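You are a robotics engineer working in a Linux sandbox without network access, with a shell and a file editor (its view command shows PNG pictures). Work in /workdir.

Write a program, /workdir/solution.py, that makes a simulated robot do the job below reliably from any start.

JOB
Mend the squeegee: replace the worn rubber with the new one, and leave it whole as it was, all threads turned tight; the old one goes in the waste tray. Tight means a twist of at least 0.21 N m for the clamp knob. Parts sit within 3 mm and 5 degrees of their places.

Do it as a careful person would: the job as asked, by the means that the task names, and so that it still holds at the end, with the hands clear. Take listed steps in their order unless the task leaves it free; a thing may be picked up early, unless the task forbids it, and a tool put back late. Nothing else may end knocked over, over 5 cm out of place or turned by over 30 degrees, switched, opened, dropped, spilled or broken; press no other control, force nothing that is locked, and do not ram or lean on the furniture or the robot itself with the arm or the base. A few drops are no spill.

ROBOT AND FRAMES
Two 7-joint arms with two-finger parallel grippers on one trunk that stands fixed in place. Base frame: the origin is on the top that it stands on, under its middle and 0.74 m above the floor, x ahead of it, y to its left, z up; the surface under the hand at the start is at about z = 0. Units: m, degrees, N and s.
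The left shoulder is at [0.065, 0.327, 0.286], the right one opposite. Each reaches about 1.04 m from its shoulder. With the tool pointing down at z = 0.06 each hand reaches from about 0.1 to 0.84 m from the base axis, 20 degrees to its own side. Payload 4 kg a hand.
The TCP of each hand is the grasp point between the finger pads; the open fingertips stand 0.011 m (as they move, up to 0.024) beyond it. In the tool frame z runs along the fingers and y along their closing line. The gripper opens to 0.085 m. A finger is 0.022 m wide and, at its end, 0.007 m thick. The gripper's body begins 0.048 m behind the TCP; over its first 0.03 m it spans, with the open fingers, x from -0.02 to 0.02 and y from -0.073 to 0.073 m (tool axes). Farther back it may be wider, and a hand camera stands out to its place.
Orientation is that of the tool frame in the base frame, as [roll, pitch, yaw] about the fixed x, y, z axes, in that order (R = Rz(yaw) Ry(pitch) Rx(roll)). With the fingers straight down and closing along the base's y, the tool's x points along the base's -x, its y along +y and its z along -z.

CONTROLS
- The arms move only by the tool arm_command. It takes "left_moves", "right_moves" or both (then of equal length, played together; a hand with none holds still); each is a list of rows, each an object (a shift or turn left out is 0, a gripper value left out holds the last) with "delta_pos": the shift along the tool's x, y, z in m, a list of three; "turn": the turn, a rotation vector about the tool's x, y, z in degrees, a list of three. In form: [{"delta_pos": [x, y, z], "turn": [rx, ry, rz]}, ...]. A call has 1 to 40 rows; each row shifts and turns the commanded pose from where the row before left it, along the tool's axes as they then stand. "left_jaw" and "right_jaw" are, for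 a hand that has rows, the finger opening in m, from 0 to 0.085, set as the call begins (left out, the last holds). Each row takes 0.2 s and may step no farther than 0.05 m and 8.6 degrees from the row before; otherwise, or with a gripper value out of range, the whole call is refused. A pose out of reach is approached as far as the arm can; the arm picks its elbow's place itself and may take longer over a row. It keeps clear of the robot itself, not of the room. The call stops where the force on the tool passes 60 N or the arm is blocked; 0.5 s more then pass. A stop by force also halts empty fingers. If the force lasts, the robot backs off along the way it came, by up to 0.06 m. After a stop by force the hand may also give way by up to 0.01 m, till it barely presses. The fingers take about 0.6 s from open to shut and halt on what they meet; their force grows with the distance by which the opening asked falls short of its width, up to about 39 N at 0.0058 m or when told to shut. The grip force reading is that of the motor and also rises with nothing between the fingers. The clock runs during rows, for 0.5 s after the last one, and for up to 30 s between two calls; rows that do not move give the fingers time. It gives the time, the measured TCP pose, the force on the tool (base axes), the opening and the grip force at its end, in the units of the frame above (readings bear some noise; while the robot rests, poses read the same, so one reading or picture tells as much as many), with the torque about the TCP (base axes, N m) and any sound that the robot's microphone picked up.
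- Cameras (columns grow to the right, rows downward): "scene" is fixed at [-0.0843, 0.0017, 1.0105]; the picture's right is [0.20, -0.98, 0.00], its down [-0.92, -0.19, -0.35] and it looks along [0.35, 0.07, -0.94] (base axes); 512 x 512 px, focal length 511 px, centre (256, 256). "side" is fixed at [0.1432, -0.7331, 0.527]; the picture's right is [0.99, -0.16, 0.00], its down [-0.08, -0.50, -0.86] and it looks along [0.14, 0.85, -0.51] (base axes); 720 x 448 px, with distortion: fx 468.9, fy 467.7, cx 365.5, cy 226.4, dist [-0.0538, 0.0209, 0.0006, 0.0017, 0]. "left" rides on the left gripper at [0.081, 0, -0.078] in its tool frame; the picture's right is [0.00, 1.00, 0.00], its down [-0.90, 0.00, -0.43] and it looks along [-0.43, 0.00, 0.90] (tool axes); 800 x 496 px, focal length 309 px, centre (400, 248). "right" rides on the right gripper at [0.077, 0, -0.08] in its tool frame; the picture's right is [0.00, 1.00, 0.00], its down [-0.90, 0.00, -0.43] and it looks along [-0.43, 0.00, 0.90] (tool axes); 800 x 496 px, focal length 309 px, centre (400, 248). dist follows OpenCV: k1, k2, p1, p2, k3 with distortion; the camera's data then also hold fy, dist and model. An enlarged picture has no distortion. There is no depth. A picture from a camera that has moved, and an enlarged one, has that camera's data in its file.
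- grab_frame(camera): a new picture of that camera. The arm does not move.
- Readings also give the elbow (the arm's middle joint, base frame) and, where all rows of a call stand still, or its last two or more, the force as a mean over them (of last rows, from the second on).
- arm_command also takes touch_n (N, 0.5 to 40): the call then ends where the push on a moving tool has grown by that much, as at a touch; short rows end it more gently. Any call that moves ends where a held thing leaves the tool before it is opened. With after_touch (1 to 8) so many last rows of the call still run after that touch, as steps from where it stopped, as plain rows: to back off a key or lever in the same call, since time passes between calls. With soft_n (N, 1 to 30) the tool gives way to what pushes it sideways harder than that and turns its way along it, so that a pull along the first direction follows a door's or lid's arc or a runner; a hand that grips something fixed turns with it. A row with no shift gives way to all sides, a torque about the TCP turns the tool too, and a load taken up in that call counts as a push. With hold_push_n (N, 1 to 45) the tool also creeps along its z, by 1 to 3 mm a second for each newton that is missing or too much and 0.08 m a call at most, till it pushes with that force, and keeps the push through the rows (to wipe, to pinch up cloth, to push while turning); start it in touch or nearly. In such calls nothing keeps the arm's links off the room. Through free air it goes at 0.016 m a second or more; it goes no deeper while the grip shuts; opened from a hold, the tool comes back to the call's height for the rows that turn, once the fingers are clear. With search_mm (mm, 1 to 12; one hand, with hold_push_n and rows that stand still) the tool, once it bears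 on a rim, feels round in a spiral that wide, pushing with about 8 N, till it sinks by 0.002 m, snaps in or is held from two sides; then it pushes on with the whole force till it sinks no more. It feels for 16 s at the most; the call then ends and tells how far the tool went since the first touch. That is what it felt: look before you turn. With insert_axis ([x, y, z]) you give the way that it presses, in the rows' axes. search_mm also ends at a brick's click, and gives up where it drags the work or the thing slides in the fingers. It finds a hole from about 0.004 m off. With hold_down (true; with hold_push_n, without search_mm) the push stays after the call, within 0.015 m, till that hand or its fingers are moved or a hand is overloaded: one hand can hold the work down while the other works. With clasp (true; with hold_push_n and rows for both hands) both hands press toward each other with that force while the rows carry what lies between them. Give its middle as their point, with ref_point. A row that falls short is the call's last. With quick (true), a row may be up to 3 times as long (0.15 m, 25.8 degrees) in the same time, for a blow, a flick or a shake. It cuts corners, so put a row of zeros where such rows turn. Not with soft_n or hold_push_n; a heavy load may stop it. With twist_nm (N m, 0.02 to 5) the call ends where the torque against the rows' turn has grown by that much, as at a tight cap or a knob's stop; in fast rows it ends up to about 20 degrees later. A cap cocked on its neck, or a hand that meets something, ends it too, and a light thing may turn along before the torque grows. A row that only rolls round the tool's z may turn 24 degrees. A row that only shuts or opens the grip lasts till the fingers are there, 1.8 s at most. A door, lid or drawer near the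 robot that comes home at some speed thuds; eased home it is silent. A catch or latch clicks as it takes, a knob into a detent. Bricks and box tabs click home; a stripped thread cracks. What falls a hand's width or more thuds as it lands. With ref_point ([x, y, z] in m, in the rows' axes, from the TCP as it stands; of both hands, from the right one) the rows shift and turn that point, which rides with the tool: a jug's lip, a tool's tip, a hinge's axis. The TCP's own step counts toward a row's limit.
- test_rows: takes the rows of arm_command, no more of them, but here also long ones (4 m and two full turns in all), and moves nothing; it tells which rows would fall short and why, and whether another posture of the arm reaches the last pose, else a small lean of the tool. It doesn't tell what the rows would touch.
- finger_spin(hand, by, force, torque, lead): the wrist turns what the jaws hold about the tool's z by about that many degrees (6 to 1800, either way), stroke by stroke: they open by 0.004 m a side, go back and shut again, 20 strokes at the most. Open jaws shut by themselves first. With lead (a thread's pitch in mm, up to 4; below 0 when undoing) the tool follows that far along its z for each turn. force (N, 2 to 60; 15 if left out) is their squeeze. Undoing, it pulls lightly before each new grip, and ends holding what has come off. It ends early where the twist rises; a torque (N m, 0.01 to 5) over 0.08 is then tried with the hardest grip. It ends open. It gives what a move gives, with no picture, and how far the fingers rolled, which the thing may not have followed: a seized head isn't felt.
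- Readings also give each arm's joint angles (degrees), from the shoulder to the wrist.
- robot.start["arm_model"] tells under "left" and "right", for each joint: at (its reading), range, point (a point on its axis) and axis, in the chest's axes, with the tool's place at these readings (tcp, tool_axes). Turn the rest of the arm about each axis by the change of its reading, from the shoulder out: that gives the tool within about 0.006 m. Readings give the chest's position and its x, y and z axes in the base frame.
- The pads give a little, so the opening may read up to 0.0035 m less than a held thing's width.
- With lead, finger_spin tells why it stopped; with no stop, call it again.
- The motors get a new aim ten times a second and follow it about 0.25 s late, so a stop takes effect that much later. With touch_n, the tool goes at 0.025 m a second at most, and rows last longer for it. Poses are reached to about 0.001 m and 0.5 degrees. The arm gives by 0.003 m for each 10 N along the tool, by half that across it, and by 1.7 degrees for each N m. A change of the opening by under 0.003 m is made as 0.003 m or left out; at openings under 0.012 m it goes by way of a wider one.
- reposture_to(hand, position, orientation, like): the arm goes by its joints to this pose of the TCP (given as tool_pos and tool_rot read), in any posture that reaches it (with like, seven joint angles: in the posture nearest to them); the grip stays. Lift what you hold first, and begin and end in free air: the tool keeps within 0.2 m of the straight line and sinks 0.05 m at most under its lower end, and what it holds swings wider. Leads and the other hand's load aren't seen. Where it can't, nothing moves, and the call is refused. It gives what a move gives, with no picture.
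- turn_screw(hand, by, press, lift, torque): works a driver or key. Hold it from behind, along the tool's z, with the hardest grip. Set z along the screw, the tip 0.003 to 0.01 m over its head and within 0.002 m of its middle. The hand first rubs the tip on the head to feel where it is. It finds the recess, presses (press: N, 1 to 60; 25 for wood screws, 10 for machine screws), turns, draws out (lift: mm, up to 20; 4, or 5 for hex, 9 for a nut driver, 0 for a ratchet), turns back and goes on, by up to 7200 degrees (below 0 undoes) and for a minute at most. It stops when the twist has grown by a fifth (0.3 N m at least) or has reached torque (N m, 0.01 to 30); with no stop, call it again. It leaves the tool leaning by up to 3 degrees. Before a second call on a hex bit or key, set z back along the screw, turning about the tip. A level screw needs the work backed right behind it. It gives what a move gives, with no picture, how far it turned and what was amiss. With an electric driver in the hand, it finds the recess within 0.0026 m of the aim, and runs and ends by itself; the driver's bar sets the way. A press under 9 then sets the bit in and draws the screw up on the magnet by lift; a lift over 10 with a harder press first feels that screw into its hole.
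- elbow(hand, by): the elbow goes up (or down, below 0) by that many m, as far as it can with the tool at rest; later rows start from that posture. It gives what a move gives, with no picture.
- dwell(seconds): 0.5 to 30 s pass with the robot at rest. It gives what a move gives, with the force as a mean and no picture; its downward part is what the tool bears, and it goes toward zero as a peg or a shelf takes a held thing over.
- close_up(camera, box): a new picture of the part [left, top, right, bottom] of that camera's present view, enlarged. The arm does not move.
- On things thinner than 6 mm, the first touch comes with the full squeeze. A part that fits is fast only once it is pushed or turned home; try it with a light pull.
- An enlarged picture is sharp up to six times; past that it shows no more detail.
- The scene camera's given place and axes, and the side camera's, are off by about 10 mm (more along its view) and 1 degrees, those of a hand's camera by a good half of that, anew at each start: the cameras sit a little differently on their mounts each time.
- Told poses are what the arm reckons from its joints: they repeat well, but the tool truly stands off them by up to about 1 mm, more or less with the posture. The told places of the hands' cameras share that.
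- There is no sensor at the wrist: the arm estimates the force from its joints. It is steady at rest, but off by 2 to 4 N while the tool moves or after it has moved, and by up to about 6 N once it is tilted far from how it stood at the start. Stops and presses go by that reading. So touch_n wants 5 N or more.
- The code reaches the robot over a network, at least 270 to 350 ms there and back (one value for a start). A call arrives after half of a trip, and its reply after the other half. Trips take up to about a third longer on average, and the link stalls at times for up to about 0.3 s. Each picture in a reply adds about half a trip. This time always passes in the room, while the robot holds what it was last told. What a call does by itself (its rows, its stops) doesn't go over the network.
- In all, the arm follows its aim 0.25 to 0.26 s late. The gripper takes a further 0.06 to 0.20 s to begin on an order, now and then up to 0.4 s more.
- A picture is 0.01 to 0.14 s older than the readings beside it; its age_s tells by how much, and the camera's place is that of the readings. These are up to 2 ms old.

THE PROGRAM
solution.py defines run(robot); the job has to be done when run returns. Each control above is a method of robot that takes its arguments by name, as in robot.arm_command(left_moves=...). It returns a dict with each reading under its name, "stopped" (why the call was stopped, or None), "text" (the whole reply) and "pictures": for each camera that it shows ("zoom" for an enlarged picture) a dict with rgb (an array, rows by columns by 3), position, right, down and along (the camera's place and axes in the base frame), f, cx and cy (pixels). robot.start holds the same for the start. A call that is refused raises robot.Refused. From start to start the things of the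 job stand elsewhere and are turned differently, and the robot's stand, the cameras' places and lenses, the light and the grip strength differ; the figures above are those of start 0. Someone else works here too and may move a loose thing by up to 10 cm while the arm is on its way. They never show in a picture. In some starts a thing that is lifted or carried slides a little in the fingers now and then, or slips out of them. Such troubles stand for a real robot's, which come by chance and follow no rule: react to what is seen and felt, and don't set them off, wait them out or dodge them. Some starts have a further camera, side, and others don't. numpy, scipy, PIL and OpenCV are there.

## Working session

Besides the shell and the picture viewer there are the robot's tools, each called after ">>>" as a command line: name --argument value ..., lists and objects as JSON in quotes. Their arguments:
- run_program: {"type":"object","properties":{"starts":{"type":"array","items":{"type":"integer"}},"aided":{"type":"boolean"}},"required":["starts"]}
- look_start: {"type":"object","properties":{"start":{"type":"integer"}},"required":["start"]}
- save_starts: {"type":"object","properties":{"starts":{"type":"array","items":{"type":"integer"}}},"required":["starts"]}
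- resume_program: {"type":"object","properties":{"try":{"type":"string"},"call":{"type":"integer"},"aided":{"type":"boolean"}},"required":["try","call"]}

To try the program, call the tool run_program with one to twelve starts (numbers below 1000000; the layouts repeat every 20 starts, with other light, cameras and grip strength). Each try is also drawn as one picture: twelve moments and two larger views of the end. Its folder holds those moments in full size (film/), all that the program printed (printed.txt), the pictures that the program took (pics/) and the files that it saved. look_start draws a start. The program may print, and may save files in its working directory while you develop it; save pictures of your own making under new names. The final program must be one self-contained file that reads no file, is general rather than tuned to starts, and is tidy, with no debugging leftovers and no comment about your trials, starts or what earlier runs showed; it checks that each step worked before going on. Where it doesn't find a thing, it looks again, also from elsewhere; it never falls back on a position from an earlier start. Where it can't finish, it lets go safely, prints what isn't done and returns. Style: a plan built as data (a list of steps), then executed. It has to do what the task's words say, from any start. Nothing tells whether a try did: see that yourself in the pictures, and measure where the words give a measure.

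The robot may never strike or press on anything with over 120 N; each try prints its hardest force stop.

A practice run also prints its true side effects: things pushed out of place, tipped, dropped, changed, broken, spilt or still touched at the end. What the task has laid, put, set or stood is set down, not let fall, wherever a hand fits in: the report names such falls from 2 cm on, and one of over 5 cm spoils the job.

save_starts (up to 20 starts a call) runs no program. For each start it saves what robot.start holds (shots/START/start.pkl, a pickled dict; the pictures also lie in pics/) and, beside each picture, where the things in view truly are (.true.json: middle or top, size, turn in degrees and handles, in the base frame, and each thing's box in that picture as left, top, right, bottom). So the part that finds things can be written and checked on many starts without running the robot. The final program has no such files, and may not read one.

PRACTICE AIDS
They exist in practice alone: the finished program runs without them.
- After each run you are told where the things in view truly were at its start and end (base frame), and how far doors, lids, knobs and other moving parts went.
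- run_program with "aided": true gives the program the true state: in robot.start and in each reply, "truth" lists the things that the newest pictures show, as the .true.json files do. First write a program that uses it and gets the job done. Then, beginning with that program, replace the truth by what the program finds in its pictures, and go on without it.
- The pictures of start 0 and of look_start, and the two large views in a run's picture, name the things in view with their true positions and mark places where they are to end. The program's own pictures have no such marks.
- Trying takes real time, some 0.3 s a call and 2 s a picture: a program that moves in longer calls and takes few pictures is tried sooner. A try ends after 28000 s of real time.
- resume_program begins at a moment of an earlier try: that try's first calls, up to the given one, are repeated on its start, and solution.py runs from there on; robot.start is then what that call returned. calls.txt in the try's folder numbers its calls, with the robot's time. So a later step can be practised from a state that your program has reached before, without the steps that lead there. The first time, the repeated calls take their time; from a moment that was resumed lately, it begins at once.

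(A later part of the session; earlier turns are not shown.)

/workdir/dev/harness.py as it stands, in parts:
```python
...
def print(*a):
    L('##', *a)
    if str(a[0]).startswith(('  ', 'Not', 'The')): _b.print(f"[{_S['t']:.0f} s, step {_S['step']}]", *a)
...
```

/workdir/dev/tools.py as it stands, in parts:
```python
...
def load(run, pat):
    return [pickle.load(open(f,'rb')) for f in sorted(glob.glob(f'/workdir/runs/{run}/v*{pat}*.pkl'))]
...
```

```bash
cd /workdir; cut -c1-330 runs/013_start14/log.txt | head -20; cut -c1-330 runs/013_start3/log.txt | head -50; head -c 1500 runs/013_start3/calls.txt; python3 - <<'E'
import pickle,numpy as np
for s in range(20):
    d=pickle.load(open(f'shots/{s}/start.pkl','rb'))
    print(s,*[f"{h[0]} {d[h+'_tool_pos']} {d[h+'_tool_rot']} {[round(a) for a in d[h+'_joint angles']]}" for h in ('left','right')])
E
```

```text
[0 #0] ## 1. find the squeegee
[0 #0]   state 1 find_squeegee
[6 #4]   > arm_command right hand out of reach, approached as far as the arm can: row 9 (row 9: joint 6, 7 at its end (1 is at the shoulder); short by 0.009 m and 7.0 degrees)
[6 #4] ##    the right hand fell short of its goal
[6 #4]   state 1 find_squeegee
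[10 #8]   > arm_command right hand out of reach, approached as far as the arm can: row 1 (row 1: joint 6, 7 at its end (1 is at the shoulder); short by 0.008 m and 7.0 degrees)
[10 #8] ##    the right hand fell short of its goal
[10 #8]   state 1 find_squeegee
[15 #12]   > arm_command right hand out of reach, approached as far as the arm can: row 1 (row 1: joint 6, 7 at its end (1 is at the shoulder); short by 0.007 m and 6.0 degrees)
[15 #12] ##    the right hand fell short of its goal
[15 #12]   state 1 find_squeegee
[19 #16]   > arm_command right hand out of reach, approached as far as the arm can: row 1 (row 1: joint 6, 7 at its end (1 is at the shoulder); short by 0.008 m and 7.0 degrees)
[19 #16] ##    the right hand fell short of its goal
[19 #16]   state 1 find_squeegee
[23 #20]   > arm_command right hand out of reach, approached as far as the arm can: row 1 (row 1: joint 6, 7 at its end (1 is at the shoulder); short by 0.008 m and 7.0 degrees)
[23 #20] ##    the right hand fell short of its goal
[23 #20]   state 1 find_squeegee
[27 #24]   > arm_command right hand out of reach, approached as far as the arm can: row 1 (row 1: joint 6, 7 at its end (1 is at the shoulder); short by 0.007 m and 6.0 degrees)
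[27 #24] ##    the right hand fell short of its goal
[27 #24]   state 1 find_squeegee
[0 #0] ## 1. find the squeegee
[0 #0]   state 1 find_squeegee
[17 #8]   > arm_command left hand out of reach, approached as far as the arm can: row 10 (row 10: joint 6, 7 at its end (1 is at the shoulder); short by 0.005 m and 7.0 degrees)
[17 #8] ##    the left hand fell short of its goal
[17 #8]   state 1 find_squeegee
[23 #13]   > arm_command left hand out of reach, approached as far as the arm can: row 1 (row 1: joint 6, 7 at its end (1 is at the shoulder); short by 0.005 m and 7.0 degrees)
[23 #13] ##    the left hand fell short of its goal
[23 #13]   state 1 find_squeegee
[29 #18]   > arm_command left hand out of reach, approached as far as the arm can: row 1 (row 1: joint 6, 7 at its end (1 is at the shoulder); short by 0.005 m and 7.0 degrees)
[29 #18] ##    the left hand fell short of its goal
[29 #18]   state 1 find_squeegee
[35 #23]   > arm_command left hand out of reach, approached as far as the arm can: row 1 (row 1: joint 6, 7 at its end (1 is at the shoulder); short by 0.005 m and 7.0 degrees)
[35 #23] ##    the left hand fell short of its goal
[35 #23]   state 1 find_squeegee
[42 #28]   > arm_command left hand out of reach, approached as far as the arm can: row 1 (row 1: joint 6, 7 at its end (1 is at the shoulder); short by 0.004 m and 7.0 degrees)
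[42 #28] ##    the left hand fell short of its goal
[42 #28]   state 1 find_squeegee
[48 #33]   > arm_command left hand out of reach, approached as far as the arm can: row 1 (row 1: joint 6, 7 at its end (1 is at the shoulder); short by 0.004 m and 7.0 degrees)
[48 #33] ##    the left hand fell short of its goal
[48 #33]   state 1 find_squeegee
[58 #38]   > arm_command right hand out of reach, approached as far as the arm can: row 3 (row 3: the arm would meet the robot's body; short by 0.0 m and 7.0 degrees)
[59 #39]   > arm_command right hand out of reach, approached as far as the arm can: row 1 (row 1: the arm would meet the robot's body; short by 0.0 m and 7.0 degrees)
[59 #39] ##    the right hand fell short of its goal
[59 #39]   state 1 find_squeegee
[63 #43]   > arm_command right hand out of reach, approached as far as the arm can: row 1 (row 1: the arm would meet the robot's body; short by 0.0 m and 7.0 degrees)
[64 #44]   > arm_command right hand out of reach, approached as far as the arm can: row 1 (row 1: the arm would meet the robot's body; short by 0.0 m and 7.0 degrees)
[64 #44] ##    the right hand fell short of its goal
[64 #44]   state 1 find_squeegee
[68 #48]   > arm_command right hand out of reach, approached as far as the arm can: row 1 (row 1: the arm would meet the robot's body; short by 0.0 m and 7.0 degrees)
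[69 #49]   > arm_command right hand out of reach, approached as far as the arm can: row 1 (row 1: the arm would meet the robot's body; short by 0.0 m and 7.0 degrees)
[69 #49] ##    the right hand fell short of its goal
[69 #49]   state 1 find_squeegee
[74 #53]   > arm_command right hand out of reach, approached as far as the arm can: row 1 (row 1: the arm would meet the robot's body; short by 0.0 m and 7.0 degrees)
[75 #54]   > arm_command right hand out of reach, approached as far as the arm can: row 1 (row 1: the arm would meet the robot's body; short by 0.0 m and 7.0 degrees)
[75 #54] ##    the right hand fell short of its goal
[75 #54]   state 1 find_squeegee
[79 #58]   > arm_command right hand out of reach, approached as far as the arm can: row 1 (row 1: the arm would meet the robot's body; short by 0.0 m and 7.0 degrees)
[80 #59]   > arm_command right hand out of reach, approached as far as the arm can: row 1 (row 1: the arm would meet the robot's body; short by 0.0 m and 7.0 degrees)
[80 #59] ##    the right hand fell short of its goal
[80 #59]   state 1 find_squeegee
[84 #63]   > arm_command right hand out of reach, approached as far as the arm can: row 1 (row 1: the arm would meet the robot's body; short by 0.0 m and 7.0 degrees)
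[85 #64]   > arm_command right hand out of reach, approached as far as the arm can: row 1 (row 1: the arm would meet the robot's body; short by 0.0 m and 7.0 degrees)
[85 #64] ##    the right hand fell short of its goal
[85 #64]   state 1 retire
[85 #64] ## Not done: find the squeegee; calibrate the hands' cameras; find the new rubber and the waste tray; take off the first knob; take off the second knob; lift off the clamp bar; lay the worn rubber in the waste tray; lay the new rubber in the holder; put the clamp bar back; put the first knob on; turn the first knob tigh
1 1.6 s arm_command
2 2.9 s arm_command
3 3.2 s grab_frame
4 7.1 s arm_command
5 9.3 s arm_command
6 11.5 s arm_command
7 13.7 s arm_command
8 16.6 s arm_command
9 17.9 s arm_command
10 19.2 s arm_command
11 19.6 s grab_frame
12 21.8 s arm_command
13 22.8 s arm_command
14 24.1 s arm_command
15 25.4 s arm_command
16 25.9 s grab_frame
17 28.0 s arm_command
18 29.1 s arm_command
19 30.5 s arm_command
20 31.8 s arm_command
21 32.2 s grab_frame
22 34.4 s arm_command
23 35.4 s arm_command
24 36.7 s arm_command
25 38.0 s arm_command
26 38.4 s grab_frame
27 40.5 s arm_command
28 41.6 s arm_command
29 42.9 s arm_command
30 44.1 s arm_command
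31 44.6 s grab_frame
32 46.6 s arm_command
33 47.8 s arm_command
34 49.0 s arm_command
35 50.3 s arm_command
36 50.6 s grab_frame
37 56.1 s arm_command
38 57.6 s arm_command
39 58.6 s arm_command
40 60.0 s arm_command
41 61.3 s arm_command
42 61.6 s grab_frame
43 62.8 s arm_command
44 63.8 s arm_command
45 65.2 s arm_command
46 66.4 s arm_command
47 66.8 s grab_frame
48 68.1 s arm_command
49 69.2 s arm_command
50 70.6 s arm_command
51 71.9 s arm_command
52 72.3 s grab_frame
53 73.6 s arm_command
54 74.7 s arm_command
55 76.0 s arm_command
56 77.2 s arm_command
57 77.6 s grab_frame
58 78.9 s arm_command
59 80.0 s arm_command
60 81.3 s arm_command
61 82.5 s arm_command
62 82.9 s grab_frame
63 84.1 s arm_command
64 85.2 s arm_command
0 l [0.4098, 0.3574, 0.3339] [180.0, 0.0, 180.0] [118, -47, 67, 97, 44, 101, 131] r [0.375, -0.0268, 0.2713] [-180.0, 0.0, -180.0] [40, 20, -5, 89, 2, 71, 135]
1 l [0.4216, 0.183, 0.3393] [-180.0, 0.0, 179.9] [-2, 13, -30, 87, 7, 81, 151] r [0.4802, -0.2553, 0.3397] [180.0, 0.0, 180.0] [-31, 29, -67, 80, 26, 88, 145]
2 l [0.4904, 0.3519, 0.2939] [-180.0, 0.0, -180.0] [41, 28, 69, 89, -26, 81, -150] r [0.4417, -0.1271, 0.3349] [180.0, 0.0, -180.0] [1, 21, -40, 80, 14, 83, 139]
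3 l [0.4918, 0.3892, 0.3434] [-180.0, 0.0, -179.9] [31, 23, 60, 81, -20, 87, -152] r [0.5355, -0.0876, 0.2648] [180.0, 0.1, -180.0] [10, 36, -32, 69, 19, 80, 140]
4 l [0.4432, 0.122, 0.3409] [-180.0, 0.0, 180.0] [8, 20, -30, 79, 10, 84, 142] r [0.4606, -0.2901, 0.347] [180.0, 0.1, 179.9] [-42, 31, -80, 83, 30, 90, 144]
5 l [0.4256, 0.1743, 0.3353] [180.0, 0.0, 180.0] [-2, 14, -32, 87, 8, 81, 149] r [0.4261, -0.1729, 0.3376] [179.9, 0.1, 180.0] [-12, 18, -48, 86, 13, 82, 144]
6 l [0.411, 0.2059, 0.3556] [179.9, -0.1, -180.0] [2, 9, -21, 88, 3, 84, 157] r [0.4522, -0.0817, 0.3575] [179.9, 0.1, -179.9] [18, 22, -23, 71, 8, 88, 141]
7 l [0.4344, 0.1518, 0.276] [-180.0, 0.1, -179.9] [5, 19, -28, 92, 9, 71, 146] r [0.43, -0.1644, 0.3235] [179.9, 0.1, 179.8] [-8, 18, -44, 87, 13, 80, 143]
8 l [0.509, 0.3057, 0.3114] [-180.0, 0.1, 180.0] [-36, 36, -71, 80, 34, 87, 147] r [0.3726, -0.0527, 0.3331] [-180.0, 0.0, 180.0] [34, 15, -10, 84, 3, 81, 136]
9 l [0.4306, 0.1613, 0.3602] [-180.0, 0.0, 180.0] [-3, 16, -38, 81, 10, 86, 146] r [0.5028, -0.2061, 0.2521] [179.9, 0.0, 180.0] [-15, 31, -49, 86, 24, 73, 143]
10 l [0.4074, 0.2129, 0.2836] [180.0, 0.1, -180.0] [-10, 12, -34, 99, 8, 70, 153] r [0.5002, -0.2135, 0.2888] [-180.0, 0.0, 179.9] [-19, 31, -56, 82, 25, 80, 143]
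11 l [0.4539, 0.0758, 0.3478] [-180.0, 0.1, -179.9] [20, 23, -20, 72, 8, 87, 141] r [0.4838, -0.3647, 0.2553] [180.0, 0.0, -180.0] [35, 25, 58, 95, -22, 72, -152]
12 l [0.542, 0.0384, 0.3027] [180.0, 0.0, -180.0] [22, 38, -19, 56, 12, 88, 142] r [0.4395, -0.3208, 0.2832] [179.9, 0.1, 179.9] [-51, 41, -92, 97, 41, 86, 135]
13 l [0.3643, 0.0934, 0.3487] [-179.9, 0.0, 179.9] [24, 11, -17, 87, 3, 82, 139] r [0.4597, -0.2894, 0.2667] [180.0, 0.0, -180.0] [-43, 41, -86, 95, 41, 84, 133]
14 l [0.3678, 0.0765, 0.3537] [180.0, -0.1, -180.0] [27, 13, -16, 84, 3, 84, 137] r [0.5619, -0.3955, 0.2538] [-180.0, -0.1, 179.9] [22, 35, 52, 79, -28, 79, -150]
15 l [0.4499, 0.0948, 0.2816] [-180.0, 0.0, -180.0] [13, 24, -26, 84, 11, 75, 139] r [0.4602, -0.2897, 0.2877] [-180.0, 0.0, -180.0] [-43, 39, -86, 92, 39, 86, 135]
16 l [0.4731, 0.2669, 0.2691] [-180.0, 0.0, 180.0] [-12, 19, -28, 93, 9, 70, 162] r [0.4511, -0.0876, 0.2681] [-180.0, 0.0, -180.0] [13, 25, -29, 85, 12, 73, 137]
17 l [0.3682, 0.0764, 0.3364] [-180.0, 0.0, 180.0] [27, 13, -16, 87, 4, 81, 137] r [0.4683, -0.2771, 0.3412] [180.0, 0.1, 179.9] [-38, 31, -77, 83, 30, 90, 143]
18 l [0.4042, 0.2186, 0.3566] [180.0, -0.1, 179.9] [-37, 20, -75, 88, 19, 86, 142] r [0.5032, -0.2052, 0.294] [179.9, 0.0, -180.0] [-17, 31, -55, 81, 25, 81, 142]
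19 l [0.4333, 0.1529, 0.2883] [-180.0, -0.1, -179.9] [-6, 21, -43, 90, 15, 74, 140] r [0.4784, -0.2569, 0.2863] [180.0, 0.0, -180.0] [-33, 33, -70, 88, 31, 81, 140]
```

```bash
cd /workdir && cut -c1-240 runs/013_start18/log.txt | grep -v -e settle -e state | sed -n '20,200p'
```

```text
[261 #123]   sight second knob at [327.6 -54.5  55. ] ypr 0.0 0.0 0.0 ERR [-1.4  1.5 -0.5] -90.0 tilt 0
[265 #125]   lower [ 0.4 -0.6 -0.7] [-0.2 -0.4  0.3]
[374 #163]   > finger_spin fingers rolled: -120.0 | strokes: 2 | stopped: it has come off its thread and is still held
[375 #165]   in hand w=0.0303 [  0.7   1.2 -11.8] [-119.9    0.2   -0.1] second knob at [326.  -52.5  63.7] ypr 0.0 0.0 0.0 ERR [-2.   3.5 -2.8] -39.0 tilt 1
[381 #168]   in hand w=0.0303 [  1.1   1.2 -12.3] [-119.8    0.2   -0.1] second knob at [ 202.4 -137.8   31. ] ypr 0.1 0.4 -0.0 ERR [-2.7  4.2 -3.5] -38.9 tilt 1
[387 #171]   lower [0.  0.4 0.4] [ 0.  -0.1  0.2]
[394 #177]   sight second knob at [ 203.3 -139.7   21. ] ypr 0.0 0.0 0.0 ERR [-0.7  2.3 -0.5] -39.0 tilt 0
[394 #177]   rolls 120:0.15:30.9:31.0 120:-0.05:29.9:151.0 120:0.27:30.3:-90.0 120:0.00:30.9:31.0 120:-0.02:29.9:152.0 120:-0.02:30.3:-88.0 120:0.12:30.9:33.0 120:0.15:29.9:154.0 120:-0.01:30.9:-86.0 120:0.14:30.9:34.0 120:0.04:29.6:155.0 1
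[394 #177] ## 6. lift off the clamp bar
[394 #178]   choose left cost 1.9 ([314.0, 3.0, 60.0], 90, 0, 0) ([190.0, 2.0, 31.0], 90, 0, 0)
[398 #181]   sight clamp bar at [311.9  12.8  34.5] ypr -89.7 0.0 0.0 ERR [-1.1  1.8  0. ] 0.3 tilt 0
[402 #183]   lower [ 0.6 -0.9 -0.1] [ 0.2 -0.2 -0.2]
[403 #185]   in hand w=0.0139 [  7.2   2.  -25.4] [-180.     0.2   -0.1] clamp bar at [312.3  12.4  35.5] ypr -89.6 0.4 0.2 ERR [-0.8  1.4  1. ] 0.4 tilt 0
[409 #188]   in hand w=0.0139 [  7.3   2.  -26.4] [-180.    -0.3   -0.1] clamp bar at [191.5  11.7  21.7] ypr -89.5 -0.6 -0.2 ERR [-1.5  1.7  0.2] 0.5 tilt 1
[416 #191]   > arm_command stopped in row 11 (left hand): touch
[416 #191]   lower [0.3 0.1 4.6] [-0.4 -0.   0.3]
[419 #194]   sight clamp bar at [191.6  11.5   5. ] ypr -89.9 0.0 0.0 ERR [-1.4  2.5 -0.5] 0.1 tilt 0
[419 #194] ## 7. lay the worn rubber in the waste tray
[432 #201]   choose right cost 12.8 ([290.0, 19.0, 42.0], -90, 0, 0) ([442.0, -310.0, 26.0], -59, 0, 0)
[440 #205]   spot waste tray at [ 448.4 -317.3   30. ] ypr -58.0 -0.0 -0.0 ASKEW ERR [1.4 0.7 0. ] 0.0 tilt 0
[440 #205]   sight waste tray at [ 448.4 -317.3   30. ] ypr -58.0 -0.0 -0.0 ASKEW ERR [1.4 0.7 0. ] 0.0 tilt 0
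[446 #208]   sight worn rubber at [290.1  11.8  30. ] ypr -89.3 0.0 0.0 ERR [ 0.1  0.8 -0. ] 0.7 tilt 0
[450 #210]   lower [ 0.5  0.2 -0.4] [0.2 0.  0. ]
[452 #212]   in hand w=0.0479 [  9.5   0.2 -11.1] [ 0.1 -0.4  0.1] worn rubber at [290.2  10.7  30.2] ypr -89.1 -0.2 -0.0 ERR [ 0.2 -0.4  0.2] 0.9 tilt 0
[461 #216]   in hand w=0.0479 [  9.7  -0.  -12.1] [ 0.1 -0.1  0.1] worn rubber at [ 449.7 -316.6   48.7] ypr -57.8 0.3 -0.0 ERR [ 0.6 -0.5 -0.3] 0.2 tilt 0
[470 #219]   > arm_command stopped in row 20 (right hand): touch
[470 #219]   lower [-0.3  0.3  3.7] [-0.2 -0.1 -0.1]
[473 #222]   sight worn rubber at [ 448.6 -317.6   10. ] ypr -58.3 0.0 0.0 ERR [ 1.6 -0.6 -4. ] 0.7 tilt 0
[476 #224]   spot waste tray at [ 448.1 -317.    30. ] ypr -58.0 -0.0 -0.0 ASKEW ERR [1.1 1.  0. ] -0.0 tilt 0
[476 #224]   sight waste tray at [ 448.1 -317.    30. ] ypr -58.0 -0.0 -0.0 ASKEW ERR [1.1 1.  0. ] -0.0 tilt 0
[476 #224] ## 8. lay the new rubber in the holder
[476 #225]   choose right cost 7.1 ([277.0, 345.0, 38.0], -86, 10, 0) ([290.0, 19.0, 44.0], -90, 10, 0)
[482 #228]   sight new rubber at [276.6 335.9  24. ] ypr -85.1 0.0 0.0 ERR [-0.4  0.9 -0. ] 0.9 tilt 0
[486 #230]   lower [-0.3  0.1 -0.3] [-0.   0.   0.2]
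[488 #232]   in hand w=0.0479 [ 11.8   0.2 -12.2] [  0.1 -10.1   0. ] new rubber at [276.5 334.8  24. ] ypr -85.1 -0.1 0.2 ERR [-0.5 -0.2  0. ] -0.1 tilt 0
[496 #236]   in hand w=0.0479 [ 11.7   0.2 -12.6] [  0.1 -10.1   0. ] new rubber at [290.3  11.2  50.6] ypr -89.4 0.1 -0.2 ERR [-0.7  0.2 -0.4] 0.6 tilt 0
[504 #239]   > arm_command stopped in row 13 (right hand): touch
[504 #239]   lower [ 0.2 -0.8  4.3] [-0.2 -0.1  0.2]
[507 #242]   sight new rubber at [289.7  11.   30. ] ypr -89.8 0.0 0.0 ERR [-0.3  1.  -0. ] 0.2 tilt 0
[507 #242] ## 9. put the clamp bar back
[507 #243]   choose right cost 0.0 ([192.0, 20.0, 31.0], -90, 0, 0) ([314.0, 19.0, 60.0], -90, 0, 0)
[510 #246]   stud [327.  77.  49.] [-0.4 -0.1  0. ]
[510 #247]   stud [328.9 -54.8  49. ] [0.5 0.1 0. ]
[510 #247]   holder [319.9  11.    0. ] -89.18 [([0.32, 0.011, 0.032], -90.0)]
[515 #250]   sight clamp bar at [192.8  10.    5. ] ypr -89.5 0.0 0.0 ERR [-0.2  1.  -0.5] 0.5 tilt 0
[518 #252]   lower [ 0.4  0.3 -0.1] [ 0.1 -0.1  0.1]
[520 #254]   in hand w=0.0139 [  8.9  -0.2 -26.6] [0.2 0.2 0.1] clamp bar at [192.8   9.6   4.2] ypr -89.4 0.2 0.1 ERR [-0.2  0.6 -1.3] 0.6 tilt 0
[524 #256]   > arm_command stopped in row 5 (right hand): the held thing left the tool; the commanded pose is now the measured one
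[524 #256] ##    what the hand held has slipped out
[526 #259]   sight clamp bar at [222.2  10.8   5. ] ypr -89.1 0.0 0.0 ERR [ 0.2 -0.2 -0.5] -0.1 tilt 0
[526 #260]   choose right cost 6.0 ([222.0, 19.0, 31.0], -89, 0, 0) ([314.0, 19.0, 60.0], -89, 0, 0)
[530 #262]   stud [326.8  77.   49. ] [-0.2 -0.1  0. ]
[530 #263]   stud [328.7 -54.8  49. ] [-0.2  0.1  0. ]
[530 #263]   holder [319.7  11.    0. ] -89.19 [([0.32, 0.011, 0.032], -90.0)]
[534 #266]   sight clamp bar at [222.1  11.    5. ] ypr -89.0 0.0 0.0 ERR [ 0.1  0.  -0.5] -0.0 tilt 0
[538 #268]   lower [-0.   0.9  0.2] [-0.1 -0.2  0. ]
[539 #270]   in hand w=0.0139 [  9.   -0.1 -26.1] [0.4 0.1 0.1] clamp bar at [221.5  10.7   4.4] ypr -88.8 0.0 0.1 ERR [-0.5 -0.3 -1.1] 0.2 tilt 0
[544 #273]   in hand w=0.0139 [  8.9  -0.2 -26.7] [0.3 0.2 0.1] clamp bar at [313.2  11.   62.4] ypr -89.3 0.1 0.1 ERR [ 0.2 -0.  -1.1] 0.7 tilt 0
[552 #276]   > arm_command stopped in row 16 (right hand): touch
[552 #276]   lower [ 0.6 -0.4  3.3] [-0.1  0.1 -0.4]
[556 #279]   sight clamp bar at [314.   11.5  34.5] ypr -89.3 0.0 0.0 ERR [0.  0.5 0. ] 0.7 tilt 0
[556 #279] ## 10. put the first knob on
[556 #280]   choose right cost 0.2 ([198.0, 161.0, 32.0], 0, 0, 0) ([327.0, 77.0, 72.0], 0, 0, 0)
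[561 #283]   sight first knob at [197.2 160.4  21. ] ypr 0.0 0.0 0.0 ERR [-0.8  0.4 -0.5] -44.0 tilt 0
[565 #285]   lower [-1.  -0.1  0.1] [0. 0. 0.]
[567 #287]   in hand w=0.0303 [  0.2   0.2 -10.7] [ 0.1 -0.4 -0. ] first knob at [197.  160.8  21. ] ypr 0.0 -0.0 0.0 ERR [-1.   0.8 -0.5] -44.0 tilt 0
[572 #290]   in hand w=0.0303 [  0.2   0.2 -10.7] [ 0.2 -0.5 -0. ] first knob at [326.9  77.3  79.7] ypr 0.1 -0.5 0.1 ERR [-1.   0.3  0.2] -43.9 tilt 0
[576 #291]   > arm_command stopped in row 12 (right hand): touch
[576 #291]   lower [ 0.4 -0.4  4.2] [ 0.  -0.1  0. ]
[579 #294]   sight first knob at [327.1  76.8  61.5] ypr 0.0 0.0 0.0 ERR [-0.9  0.8  0. ] -42.0 tilt 0
[579 #294] ## 11. turn the first knob tight
[579 #295]   choose right cost 0.0 ([327.0, 77.0, 72.0], 0, 0, 0) ([327.0, 77.0, 72.0], 0, 0, 0)
[579 #296]   sight first knob at [327.1  76.8  61.5] ypr 0.0 0.0 0.0 ERR [-0.9  0.8  0. ] -42.0 tilt 0
[584 #298]   lower [-0.   0.9 -0.3] [ 0.   0.  -0.1]
[722 #366]   rolls -120:0.05:30.3:-79.0 -120:0.03:29.9:162.0 -120:0.10:30.9:42.0 -120:0.11:30.3:-79.0 -120:0.02:30.3:161.0 -120:0.01:30.9:41.0 -120:-0.01:29.9:-81.0 -120:0.05:30.3:159.0 -120:0.04:30.9:38.0 -120:0.11:29.6:-83.0 -120:0.01:30.
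[724 #369]   sight first knob at [327.7  77.4  55. ] ypr 0.0 0.0 0.0 ERR [-0.3  1.4 -0.5] -10.0 tilt 0
[724 #369] ## 12. put the second knob on
[736 #375]   choose left cost 0.2 ([203.0, -140.0, 32.0], 120, 0, 0) ([329.0, -55.0, 72.0], 120, 0, 0)
[751 #382]   sight second knob at [ 203.1 -139.8   21. ] ypr 0.0 0.0 0.0 ERR [-0.9  2.2 -0.5] -39.0 tilt 0
[754 #384]   lower [ 0.8 -0.4  1.1] [ 0.1 -0.2  0.1]
[756 #386]   in hand w=0.0303 [ -1.    1.3 -11.6] [-119.7    0.2   -0.3] second knob at [ 203.9 -139.1   21. ] ypr 0.0 -0.0 0.0 ERR [-1.1  2.9 -0.5] -39.0 tilt 0
[762 #389]   in hand w=0.0303 [ -0.6   1.3 -12.1] [-119.7    0.2   -0.3] second knob at [330.2 -52.2  79.3] ypr 0.4 0.5 -0.3 ERR [-0.9  1.8 -0.2] -39.6 tilt 1
[768 #392]   > arm_command stopped in row 8 (left hand): touch
[770 #393]   > arm_command stopped in row 3 (left hand): touch
[770 #393]   lower [ 0.1 -0.4 11.9] [ 0.1  0.1 -0.1]
[776 #394]   > arm_command the left tool went since the first touch: [-0.0037, 0.0004, -0.0091] | stopped in row 3 (left hand): it sank and bears again, or is held from two sides; the commanded pose is now the measured one
[779 #397]   sight second knob at [326.6 -54.   61.5] ypr 0.0 0.0 0.0 ERR [-1.4  2.   0. ] -43.0 tilt 0
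[779 #397] ## 13. turn the second knob tight
[779 #398]   choose left cost 0.0 ([327.0, -54.0, 72.0], 120, 0, 0) ([327.0, -54.0, 72.0], 120, 0, 0)
[779 #399]   sight second knob at [326.6 -53.9  61.5] ypr 0.0 0.0 0.0 ERR [-1.4  2.1  0. ] -43.0 tilt 0
[783 #401]   lower [0.1 0.5 0.8] [ 0.1 -0.   0. ]
[959 #509]   rolls -120:0.14:29.9:-75.0 -120:-0.03:30.9:165.0 -120:0.01:30.3:44.0 -120:0.07:29.6:-74.0 -120:0.21:30.9:166.0 -120:0.18:30.9:45.0 -120:0.00:29.6:-74.0 -120:-0.05:30.9:166.0 -120:0.03:30.3:45.0 -120:-0.10:29.6:-74.0 -120:-0.13:
[962 #512]   sight second knob at [327.2 -53.   55. ] ypr 0.0 0.0 0.0 ERR [-0.8  2.  -0.5] 0.0 tilt 0
[962 #512] ## 14. take the hands clear
[974 #517] ## The squeegee is mended.
```

```bash
cd /workdir && cut -c1-300 runs/013_start18/log.txt | grep -v -e settle -e state | sed -n '1,20p'; grep rolls runs/013_start18/log.txt | tail -2; cut -c1-200 runs/013_start7/log.txt | grep -v -e settle -e state -e rolls| sed -n '30,100p'; grep rolls runs/013_start7/log.txt | tail -2; python3 - <<'E'
import pickle,numpy as np
d=pickle.load(open(f'shots/0/start.pkl','rb'))
for h in ('left','right'):
    print(d['arm_model'][h])
E
```

```text
[0 #0] ## 1. find the squeegee
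[24 #12] ## 2. calibrate the hands' cameras
[91 #56]   cal [319.9  11.1   0. ] -89.58 [([0.32, 0.01, 0.032], -90.0)] [array([-4.3, -0.7,  0.5, -0.2,  0.2, -1. ]), array([  1.6,   5.7,  -3.6,   5. ,   7.2, -14.4])] [21.7  5.1  0. ]
[91 #56] ## 3. find the new rubber and the waste tray
[91 #56]   spot new rubber at [277.9 337.2  24. ] ypr -85.7 -0.0 -0.0 ASKEW ERR [0.9 2.2 0. ] 0.3 tilt 0
[91 #56]   spot waste tray at [ 446.1 -316.4   30. ] ypr -58.5 -0.0 -0.0 ASKEW ERR [-0.9  1.6  0. ] -0.5 tilt 0
[91 #56] ## 4. take off the first knob
[91 #57]   choose right cost 2.8 ([327.0, 77.0, 66.0], -120, 0, 0) ([199.0, 160.0, 32.0], 0, 0, 0)
[98 #59]   sight first knob at [327.7  76.8  55. ] ypr 0.0 0.0 0.0 ERR [-0.3  0.8 -0.5] -90.0 tilt 0
[102 #61]   lower [ 0.1  0.3 -0.4] [ 0.2 -0.1  0.1]
[220 #99]   > finger_spin fingers rolled: -120.0 | strokes: 2 | stopped: it has come off its thread and is still held
[221 #101]   in hand w=0.0303 [  1.5   0.2 -10.3] [ 0.  -0.1 -0.2] first knob at [330.1  76.3  64.8] ypr 0.0 -0.0 0.0 ERR [ 1.1  0.3 -1.7] -45.0 tilt 0
[226 #104]   in hand w=0.0303 [  1.5   0.2 -10.3] [ 0.1 -0.1 -0.2] first knob at [198.3 159.8  30.4] ypr 0.0 -0.0 -0.0 ERR [ 0.3  0.8 -2.1] -45.0 tilt 0
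[233 #107]   > arm_command stopped in row 7 (right hand): touch
[233 #107]   lower [-0.2 -0.   2.7] [-0.   0.1  0.2]
[236 #110]   sight first knob at [197.7 160.6  21. ] ypr 0.0 0.0 0.0 ERR [-0.3  0.6 -0.5] -44.0 tilt 0
[236 #110]   rolls 120:0.10:30.3:31.0 120:-0.03:30.3:151.0 120:-0.09:30.9:-89.0 120:-0.03:29.9:34.0 120:-0.01:30.9:154.0 120:-0.02:30.9:-85.0 120:-0.05:29.6:36.0 120:0.04:30.9:157.0 120:0.03:30.9:-82.0 120:-0.01:29.6:38.0 120:0.02:30.9:159.0 120:-0.04:30.3:-80.0 120:0.00:29.9:39.0 120:0.00:30.9:160.
[236 #110] ## 5. take off the second knob
[250 #117]   choose left cost 2.9 ([328.0, -55.0, 66.0], 0, 0, 0) ([201.0, -140.0, 32.0], 120, 0, 0)
[261 #123]   sight second knob at [327.6 -54.5  55. ] ypr 0.0 0.0 0.0 ERR [-1.4  1.5 -0.5] -90.0 tilt 0
[722 #366]   rolls -120:0.05:30.3:-79.0 -120:0.03:29.9:162.0 -120:0.10:30.9:42.0 -120:0.11:30.3:-79.0 -120:0.02:30.3:161.0 -120:0.01:30.9:41.0 -120:-0.01:29.9:-81.0 -120:0.05:30.3:159.0 -120:0.04:30.9:38.0 -120:0.11:29.6:-83.0 -120:0.01:30.9:157.0 -120:0.05:30.9:37.0 -120:0.04:29.6:-84.0 -120:0.06:30.9:156.0 -120:0.00:30.9:35.0 -120:0.08:29.6:-85.0 -120:0.00:30.9:155.0 -6:-0.05:30.9:149.0 -6:0.07:30.9:143.0 -6:-0.01:30.9:137.0 -6:0.04:30.9:131.0 -6:0.12:30.9:125.0 -6:-0.04:30.9:119.0 -6:0.00:30.9:112.0 -6:0.02:30.9:107.0 -6:0.06:30.9:100.0 -6:0.14:30.9:95.0 -6:0.08:30.9:88.0 -6:0.02:30.9:83.0 -6:0.06:30.9:76.0 -6:0.02:30.9:70.0 -6:0.06:30.9:64.0 -6:-0.01:30.9:58.0 -6:0.01:30.9:52.0 -6:0.11:30.9:46.0 -6:0.23:30.9:40.0 -6:0.20:30.9:34.0 -6:0.15:29.6:29.0 -6:0.32:29.6:23.0 -1.5:0.27:29.6:22.0 -1.5:0.24:29.6:20.0 -1.5:0.37:29.6:19.0 -1.5:0.33:29.6:18.0 -1.5:0.35:29.6:16.0 -1.5:0.35:29.6:15.0 -1.5:0.41:29.6:13.0 -1.5:0.45:29.6:12.0 -1.5:0.38:29.6:11.0
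[959 #509]   rolls -120:0.14:29.9:-75.0 -120:-0.03:30.9:165.0 -120:0.01:30.3:44.0 -120:0.07:29.6:-74.0 -120:0.21:30.9:166.0 -120:0.18:30.9:45.0 -120:0.00:29.6:-74.0 -120:-0.05:30.9:166.0 -120:0.03:30.3:45.0 -120:-0.10:29.6:-74.0 -120:-0.13:30.9:166.0 -120:0.07:30.3:45.0 -120:0.09:29.9:-74.0 -120:0.00:30.9:166.0 -120:-0.04:30.3:45.0 -120:-0.11:29.9:-75.0 -120:0.10:30.9:166.0 -6:-0.09:30.9:160.0 -6:0.01:30.9:154.0 -6:0.02:30.9:148.0 -6:0.05:30.9:142.0 -6:0.11:30.9:136.0 -6:-0.05:30.9:130.0 -6:0.08:30.9:124.0 -6:0.11:30.9:118.0 -6:0.16:30.9:112.0 -1.5:0.19:30.9:111.0 -1.5:0.16:30.9:109.0 -1.5:0.10:30.9:107.0 -1.5:0.13:30.9:106.0 -1.5:0.17:30.9:104.0 -1.5:0.22:30.9:103.0 -1.5:0.22:30.9:101.0 -1.5:0.23:30.9:100.0 -1.5:0.20:30.9:98.0 -1.5:0.10:30.9:97.0 -1.5:0.19:30.3:95.0 -1.5:0.33:30.3:93.0 -1.5:0.18:30.3:92.0 -1.5:0.04:30.3:90.0 -1.5:0.13:30.3:89.0 -1.5:0.18:30.3:87.0 -1.5:0.16:30.3:86.0 -1.5:0.24:30.3:84.0 -1.5:0.25:30.3:82.0 -1.5:0.23:30.3:81.0 -1.5:0.18:30.3:80.0 -1.5:0.18:30.3:78.0 -1.5:0.24:30.3:77.0 -1.5:0.16:30.3:75.0 -1.5:0.03:30.3:73.0 -1.5:0.06:30.3:72.0 -6:0.06:30.3:66.0 -6:0.13:30.3:60.0 -6:0.21:30.3:54.0 -1.5:0.32:30.3:53.0 -1.5:0.18:30.3:51.0 -1.5:0.20:30.3:49.0 -1.5:0.19:30.3:48.0 -1.5:0.13:30.3:46.0 -1.5:0.24:30.3:44.0 -6:0.15:29.9:39.0 -6:0.19:29.9:33.0 -1.5:0.15:29.9:32.0 -1.5:0.16:29.9:31.0 -1.5:0.11:29.6:29.0 -1.5:0.13:29.6:28.0 -1.5:0.18:29.6:27.0 -1.5:0.15:29.6:25.0 -1.5:0.26:29.6:24.0 -1.5:0.22:29.6:23.0 -1.5:-0.06:29.6:21.0 -1.5:0.26:29.6:20.0 -1.5:0.28:29.6:19.0 -1.5:0.22:29.6:17.0 -1.5:0.27:29.6:16.0 -1.5:0.03:29.6:15.0 -1.5:0.18:29.6:13.0 -1.5:0.13:29.6:12.0 -1.5:0.23:29.6:11.0 -1.5:0.32:29.6:9.0 -1.5:0.31:29.6:8.0 -1.5:0.18:29.6:6.0 -1.5:0.32:29.6:5.0 -1.5:0.41:29.6:4.0 -1.5:0.26:29.6:3.0 -1.5:0.49:29.6:1.0 -1.5:0.41:29.6:0.0
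[345 #139]   lower [ 0.   0.5 -0.5] [0.1 0.2 0.1]
[347 #141]   in hand w=0.0141 [  7.7   0.4 -25.9] [179.9   0.1  -0. ] clamp bar at [591.   13.4  35. ] ypr 0.3 -0.1 -0.1 ERR [ 1.  -0.6  0.5] 0.3 tilt 0
[352 #144]   in hand w=0.0141 [  7.8   0.5 -26.8] [180.   -0.3  -0. ] clamp bar at [ 589.7 -109.8   20.9] ypr 0.0 -0.2 0.2 ERR [ 0.7 -0.9 -0.6] 0.0 tilt 0
[357 #146]   > arm_command stopped in row 10 (right hand): touch
[357 #146]   lower [1.3 0.  3.7] [0.  0.3 0. ]
[361 #149]   sight clamp bar at [ 592.4 -110.1    5. ] ypr 0.1 0.0 0.0 ERR [ 1.4 -0.1 -0.5] 0.1 tilt 0
[361 #149] ## 7. lay the worn rubber in the waste tray
[361 #150]   choose right cost 19.6 ([599.0, -10.0, 45.0], -180, 35, 0) ([871.0, -94.0, 29.0], -203, 35, 0)
[367 #153]   sight waste tray at [864.7 -89.   30. ] ypr -22.6 0.0 0.0 ERR [ 0.7 -0.   0. ] 0.4 tilt 0
[372 #156]   sight worn rubber at [590.3  -9.9  30. ] ypr 0.3 0.0 0.0 ERR [ 0.3  0.1 -0. ] 0.3 tilt 0
[377 #158]   lower [-0.2  0.  -0.6] [-0.  -0.1 -0.2]
[379 #160]   in hand w=0.0481 [15.1  0.2 -6.5] [179.9  33.6  -0.1] worn rubber at [589.2  -9.7  30.8] ypr 0.0 -1.4 -0.1 ERR [-0.7  0.3  0.8] 0.0 tilt 0
[386 #163]   in hand w=0.0481 [15.2  0.2 -9.6] [179.9  33.7  -0.1] worn rubber at [865.8 -90.   47.8] ypr -22.5 -0.0 0.3 ERR [-0.1  0.  -1.2] -0.5 tilt 1
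[395 #166]   lower [0.1 0.7 2.6] [-0.1  0.5 -0. ]
[398 #169]   sight worn rubber at [865.7 -89.8  10. ] ypr -23.1 0.0 0.0 ERR [ 1.7 -0.8 -4. ] -0.1 tilt 0
[400 #171]   sight waste tray at [864.3 -90.4  30. ] ypr -22.9 0.0 0.0 ERR [ 1.3 -0.4 -0. ] 0.1 tilt 0
[400 #171] ## 8. lay the new rubber in the holder
[400 #172]   choose right cost 6.3 ([365.0, -88.0, 36.0], -170, 0, 0) ([599.0, -10.0, 42.0], -180, 0, 0)
[407 #175]   sight new rubber at [358.5 -88.3  24. ] ypr 10.3 0.0 0.0 ERR [ 1.5  0.7 -0. ] 0.3 tilt 0
[411 #177]   lower [-0.   0.4 -0.4] [-0.2 -0.1  0. ]
[412 #179]   in hand w=0.0477 [  8.4   0.1 -12.3] [180.2  -0.5   0.1] new rubber at [357.5 -88.3  24.2] ypr 10.3 -0.3 0.1 ERR [ 0.6 -0.3  0.2] 0.3 tilt 0
[419 #182]   in hand w=0.0477 [  8.3   0.2 -12.2] [180.2  -0.2   0. ] new rubber at [590.9 -10.3  51.8] ypr -0.2 0.3 -0.0 ERR [ 0.9 -0.3  0.8] -0.2 tilt 0
[424 #183]   > arm_command stopped in row 13 (right hand): touch
[424 #183]   lower [0.5 0.2 4.3] [ 0.3  0.1 -0. ]
[427 #186]   sight new rubber at [591.3 -10.1  30. ] ypr 0.3 0.0 0.0 ERR [ 1.3 -0.1 -0. ] 0.3 tilt 0
[427 #186] ## 9. put the clamp bar back
[427 #187]   choose right cost 0.0 ([600.0, -110.0, 31.0], -180, 0, 0) ([599.0, 14.0, 60.0], -180, 0, 0)
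[431 #190]   stud None
[431 #191]   stud [657.8  28.5  49. ] [1.1 0.5 0. ]
[433 #193]   stud [525.1  28.3  49. ] [0.4 0.4 0. ]
[433 #194]   stud [657.4  28.5  49. ] [0.7 0.6 0. ]
[433 #194]   holder [591.3  20.4   0. ] 0.08 [([0.591, 0.02, 0.032], 0.0)]
[438 #197]   sight clamp bar at [607.9 -84.6   5. ] ypr 0.2 0.0 0.0 ERR [ 0.9 -0.6 -0.5] 0.2 tilt 0
[442 #201]   sight clamp bar at [607.9 -84.8   5. ] ypr 0.2 0.0 0.0 ERR [ 0.9 -0.8 -0.5] 0.2 tilt 0
[446 #203]   lower [-0.4 -0.  -0.6] [ 0.1  0.  -0.5]
[448 #205]   in hand w=0.0141 [  8.3   0.6 -27. ] [180.2  -0.9   0. ] clamp bar at [607.3 -85.7   4.7] ypr 0.4 -0.4 0.3 ERR [ 0.2 -0.7 -0.8] 0.4 tilt 0
[454 #208]   in hand w=0.0141 [  8.2   0.6 -27.5] [180.1  -1.    0. ] clamp bar at [591.2  14.2  63.8] ypr 0.3 -0.2 0.0 ERR [ 0.2 -0.8 -0.7] 0.3 tilt 0
[459 #209]   > arm_command stopped in row 17 (right hand): touch
[459 #209]   lower [0.1 0.1 2.9] [ 0.2  0.5 -0. ]
[462 #212]   sight clamp bar at [591.3  14.7  34.5] ypr 0.1 0.0 0.0 ERR [ 1.3 -0.3  0. ] 0.1 tilt 0
[462 #212] ## 10. put the first knob on
[462 #213]   choose right cost 2.8 ([562.0, -189.0, 32.0], -140, 0, 0) ([525.0, 28.0, 72.0], -140, 0, 0)
[467 #216]   sight first knob at [ 561.5 -189.    21. ] ypr 0.0 0.0 0.0 ERR [ 0.5 -0.  -0.5] 57.0 tilt 0
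[471 #218]   lower [-0.2 -0.6 -0.1] [-0.3  0.1 -0.2]
[473 #220]   in hand w=0.0309 [  0.2   0.1 -11.6] [140.3  -0.   -0.2] first knob at [ 561.8 -189.3   21. ] ypr 0.0 -0.0 0.0 ERR [ 0.8 -0.3 -0.5] 57.0 tilt 0
[479 #223]   in hand w=0.0309 [  0.2   0.1 -11.6] [140.4  -0.1  -0.2] first knob at [524.1  27.6  79.5] ypr 0.5 0.0 -0.0 ERR [ 1.1 -0.4  0. ] 57.5 tilt 0
[485 #225]   > arm_command stopped in row 12 (right hand): touch
[485 #225]   lower [ 0.2 -0.1  3.7] [-0.3 -0.   0. ]
[488 #228]   sight first knob at [525.4  28.4  61.5] ypr 0.0 0.0 0.0 ERR [ 1.4  0.4 -0. ] 57.0 tilt 0
[488 #228] ## 11. turn the first knob tight
[488 #229]   choose right cost 2.7 ([525.0, 28.0, 72.0], -140, 0, 0) ([525.0, 28.0, 72.0], -140, 0, 0)
[488 #230]   sight first knob at [525.4  28.5  61.5] ypr 0.0 0.0 0.0 ERR [1.4 0.5 0. ] 57.0 tilt 0
[493 #232]   lower [ 0.8  0.1 -0.3] [-0.3 -0.   0. ]
[643 #307]   sight first knob at [525.2  28.4  55. ] ypr 0.0 0.0 0.0 ERR [ 0.2  0.4 -0.5] -86.0 tilt 0
[643 #307] ## 12. put the second knob on
[643 #308]   choose right cost 4.1 ([631.0, -189.0, 32.0], -140, 0, 0) ([657.0, 29.0, 72.0], -140, 0, 0)
[648 #311]   sight second knob at [ 631.  -189.1   21. ] ypr 0.0 0.0 0.0 ERR [ 1.  -0.1 -0.5] 60.0 tilt 0
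[652 #313]   lower [-0.2  0.8 -0.5] [ 0.  -0.1  0.3]
[654 #315]   in hand w=0.0304 [ -0.2   0.2 -10.7] [140.1   0.1   0.4] second knob at [ 630.7 -188.8   21. ] ypr -0.0 0.0 0.0 ERR [ 0.7 -0.8 -0.5] 61.0 tilt 0
[660 #318]   in hand w=0.0296 [  0.1   0.2 -11.1] [140.1   0.1   0.4] second knob at [656.4  28.5  80.6] ypr 0.1 0.2 0.5 ERR [ 0.3 -0.4 -0.9] 68.1 tilt 1
[667 #321]   > arm_command stopped in row 12 (right hand): touch
[667 #321]   lower [ 0.3 -0.4  3.2] [ 0.  -0.1  0.3]
[670 #324]   sight second knob at [657.6  28.3  61.5] ypr 0.0 0.0 0.0 ERR [ 0.6 -0.7  0. ] 68.0 tilt 0
[670 #324] ## 13. turn the second knob tight
[670 #325]   choose right cost 4.0 ([658.0, 28.0, 72.0], -140, 0, 0) ([658.0, 28.0, 72.0], -140, 0, 0)
[670 #326]   sight second knob at [657.6  28.3  61.5] ypr 0.0 0.0 0.0 ERR [ 0.6 -0.7  0. ] 68.0 tilt 0
[676 #328]   lower [ 0.4  0.  -0.3] [ 0.   0.1 -0.2]
[831 #401]   sight second knob at [657.4  27.7  55. ] ypr 0.0 0.0 0.0 ERR [ 0.4 -0.3 -0.5] -74.0 tilt 0
[831 #401] ## 14. take the hands clear
[842 #405] ## The squeegee is mended.
[640 #304]   rolls -120:0.01:30.9:2.0 -120:0.22:29.6:-118.0 -120:0.08:30.9:121.0 -120:0.03:30.4:0.0 -120:0.06:30.0:-119.0 -120:0.09:30.9:121.0 -120:0.02:30.4:0.0 -120:-0.02:30.0:-119.0 -120:0.03:30.9:121.0 -120:0.11:30.4:0.0 -120:0.13:30.0:-119.0 -120:0.21:30.9:120.0 -120:-0.03:30.4:0.0 -120:0.12:30.0:-119.0 -120:0.01:30.9:120.0 -120:0.16:30.4:0.0 -120:0.09:30.0:-119.0 -6:0.07:30.9:-125.0 -6:0.11:30.9:-131.0 -6:0.05:30.9:-137.0 -6:0.12:30.9:-143.0 -6:0.16:30.9:-149.0 -6:0.08:30.9:-155.0 -6:0.06:30.9:-161.0 -6:0.06:30.9:-167.0 -6:0.03:30.9:-173.0 -6:0.07:30.9:-179.0 -6:0.02:30.9:175.0 -6:0.13:30.9:169.0 -6:0.01:30.9:163.0 -6:0.10:30.9:157.0 -6:0.12:30.9:151.0 -6:0.13:30.9:145.0 -6:0.08:30.9:139.0 -6:0.16:30.9:133.0 -6:0.03:30.9:127.0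 -6:0.17:30.9:121.0 -6:0.21:30.4:116.0 -6:0.21:30.4:110.0 -6:0.14:30.4:104.0 -1.5:0.34:30.4:102.0 -1.5:0.43:30.4:101.0 -1.5:0.30:30.4:100.0 -1.5:0.35:30.4:98.0 -1.5:0.33:30.4:97.0 -1.5:0.27:30.4:95.0 -1.5:0.23:30.4:94.0 -1.5:0.37:30.4:92.0 -1.5:0.45:30.4:91.0 -1.5:0.43:30.9:89.0 -1.5:0.50:30.9:88.0 -1.5:0.57:30.9:86.0
[828 #398]   rolls -120:0.12:29.6:-8.0 -120:0.09:30.9:-128.0 -120:-0.04:30.9:112.0 -120:-0.04:29.6:-8.0 -120:0.08:30.9:-128.0 -120:0.00:30.9:112.0 -120:0.00:29.6:-8.0 -120:0.03:30.9:-128.0 -120:0.00:30.9:111.0 -120:0.14:29.6:-9.0 -120:0.01:30.9:-129.0 -120:-0.15:30.9:111.0 -120:0.03:29.6:-9.0 -120:0.00:30.9:-130.0 -120:0.08:30.9:110.0 -120:0.18:29.6:-10.0 -120:0.09:30.9:-130.0 -6:-0.01:30.9:-136.0 -6:0.10:30.9:-142.0 -6:0.03:30.9:-148.0 -6:0.07:30.9:-154.0 -6:0.16:30.9:-160.0 -6:0.09:30.9:-166.0 -6:0.00:30.9:-172.0 -6:0.13:30.9:-178.0 -6:0.07:30.9:176.0 -6:0.11:30.9:170.0 -6:0.13:30.9:164.0 -6:0.05:30.9:158.0 -6:0.14:30.9:152.0 -6:0.07:30.9:146.0 -6:0.06:30.9:140.0 -6:0.00:30.9:134.0 -6:0.14:30.9:128.0 -6:0.06:30.9:122.0 -6:0.09:30.9:116.0 -6:0.15:30.9:110.0 -6:0.09:29.6:104.0 -6:0.07:29.6:98.0 -6:0.18:29.6:92.0 -6:0.31:29.6:87.0 -1.5:0.19:29.6:86.0 -1.5:0.25:29.6:84.0 -1.5:0.35:29.6:83.0 -1.5:0.28:29.6:81.0 -1.5:0.38:29.6:80.0 -1.5:0.43:29.6:79.0 -1.5:0.46:29.6:77.0 -1.5:0.36:29.6:76.0 -1.5:0.40:29.6:75.0
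{'at': [118.36, -47.09, 67.29, 96.91, 43.62, 101.44, 130.73], 'range': [[-175.0, 175.0], [-126.0, 126.0], [-175.0, 175.0], [2.0, 145.0], [-175.0, 175.0], [-117.0, 117.0], [-175.0, 175.0]], 'point': [[0.06, 0.33, -0.1283], [0.0647, 0.3274, 0.0], [0.1435, 0.46, 0.1433], [0.2127, 0.5933, 0.2908], [0.342, 0.4362, 0.3365], [0.4097, 0.3575, 0.3576], [0.4097, 0.3574, 0.1901]], 'axis': [[0.0, 0.0, -1.0], [0.88, -0.475, 0.0], [0.3479, 0.6446, 0.6808], [0.638, 0.3693, -0.6757], [0.6401, -0.7421, 0.1988], [0.7572, 0.6532, 0.0006], [0.0007, 0.0001, -1.0]], 'slides': [False, False, False, False, False, False, False], 'tcp': [0.4098, 0.3574, 0.0481], 'tool_axes': [[-1.0, -0.0009, -0.0007], [-0.0009, 1.0, 0.0001], [0.0007, 0.0001, -1.0]]}
{'at': [40.07, 19.61, -5.03, 89.36, 1.73, 71.09, 134.59], 'range': [[-175.0, 175.0], [-126.0, 126.0], [-175.0, 175.0], [2.0, 145.0], [-175.0, 175.0], [-117.0, 117.0], [-175.0, 175.0]], 'point': [[0.06, -0.33, -0.1283], [0.0635, -0.3341, 0.0], [0.1216, -0.2935, 0.1982], [0.1712, -0.2435, 0.3966], [0.3052, -0.0986, 0.3293], [0.3754, -0.0272, 0.295], [0.3752, -0.0269, 0.1275]], 'axis': [[0.0, 0.0, 1.0], [-0.6437, 0.7652, 0.0], [-0.2569, -0.2161, -0.942], [-0.7045, 0.7091, 0.0294], [-0.6644, -0.6736, 0.3238], [-0.7117, 0.7025, 0.0009], [0.0004, -0.0009, 1.0]], 'slides': [False, False, False, False, False, False, False], 'tcp': [0.3752, -0.0268, -0.0145], 'tool_axes': [[-1.0, 0.0006, 0.0004], [0.0006, 1.0, 0.0009], [-0.0004, 0.0009, -1.0]]}
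```

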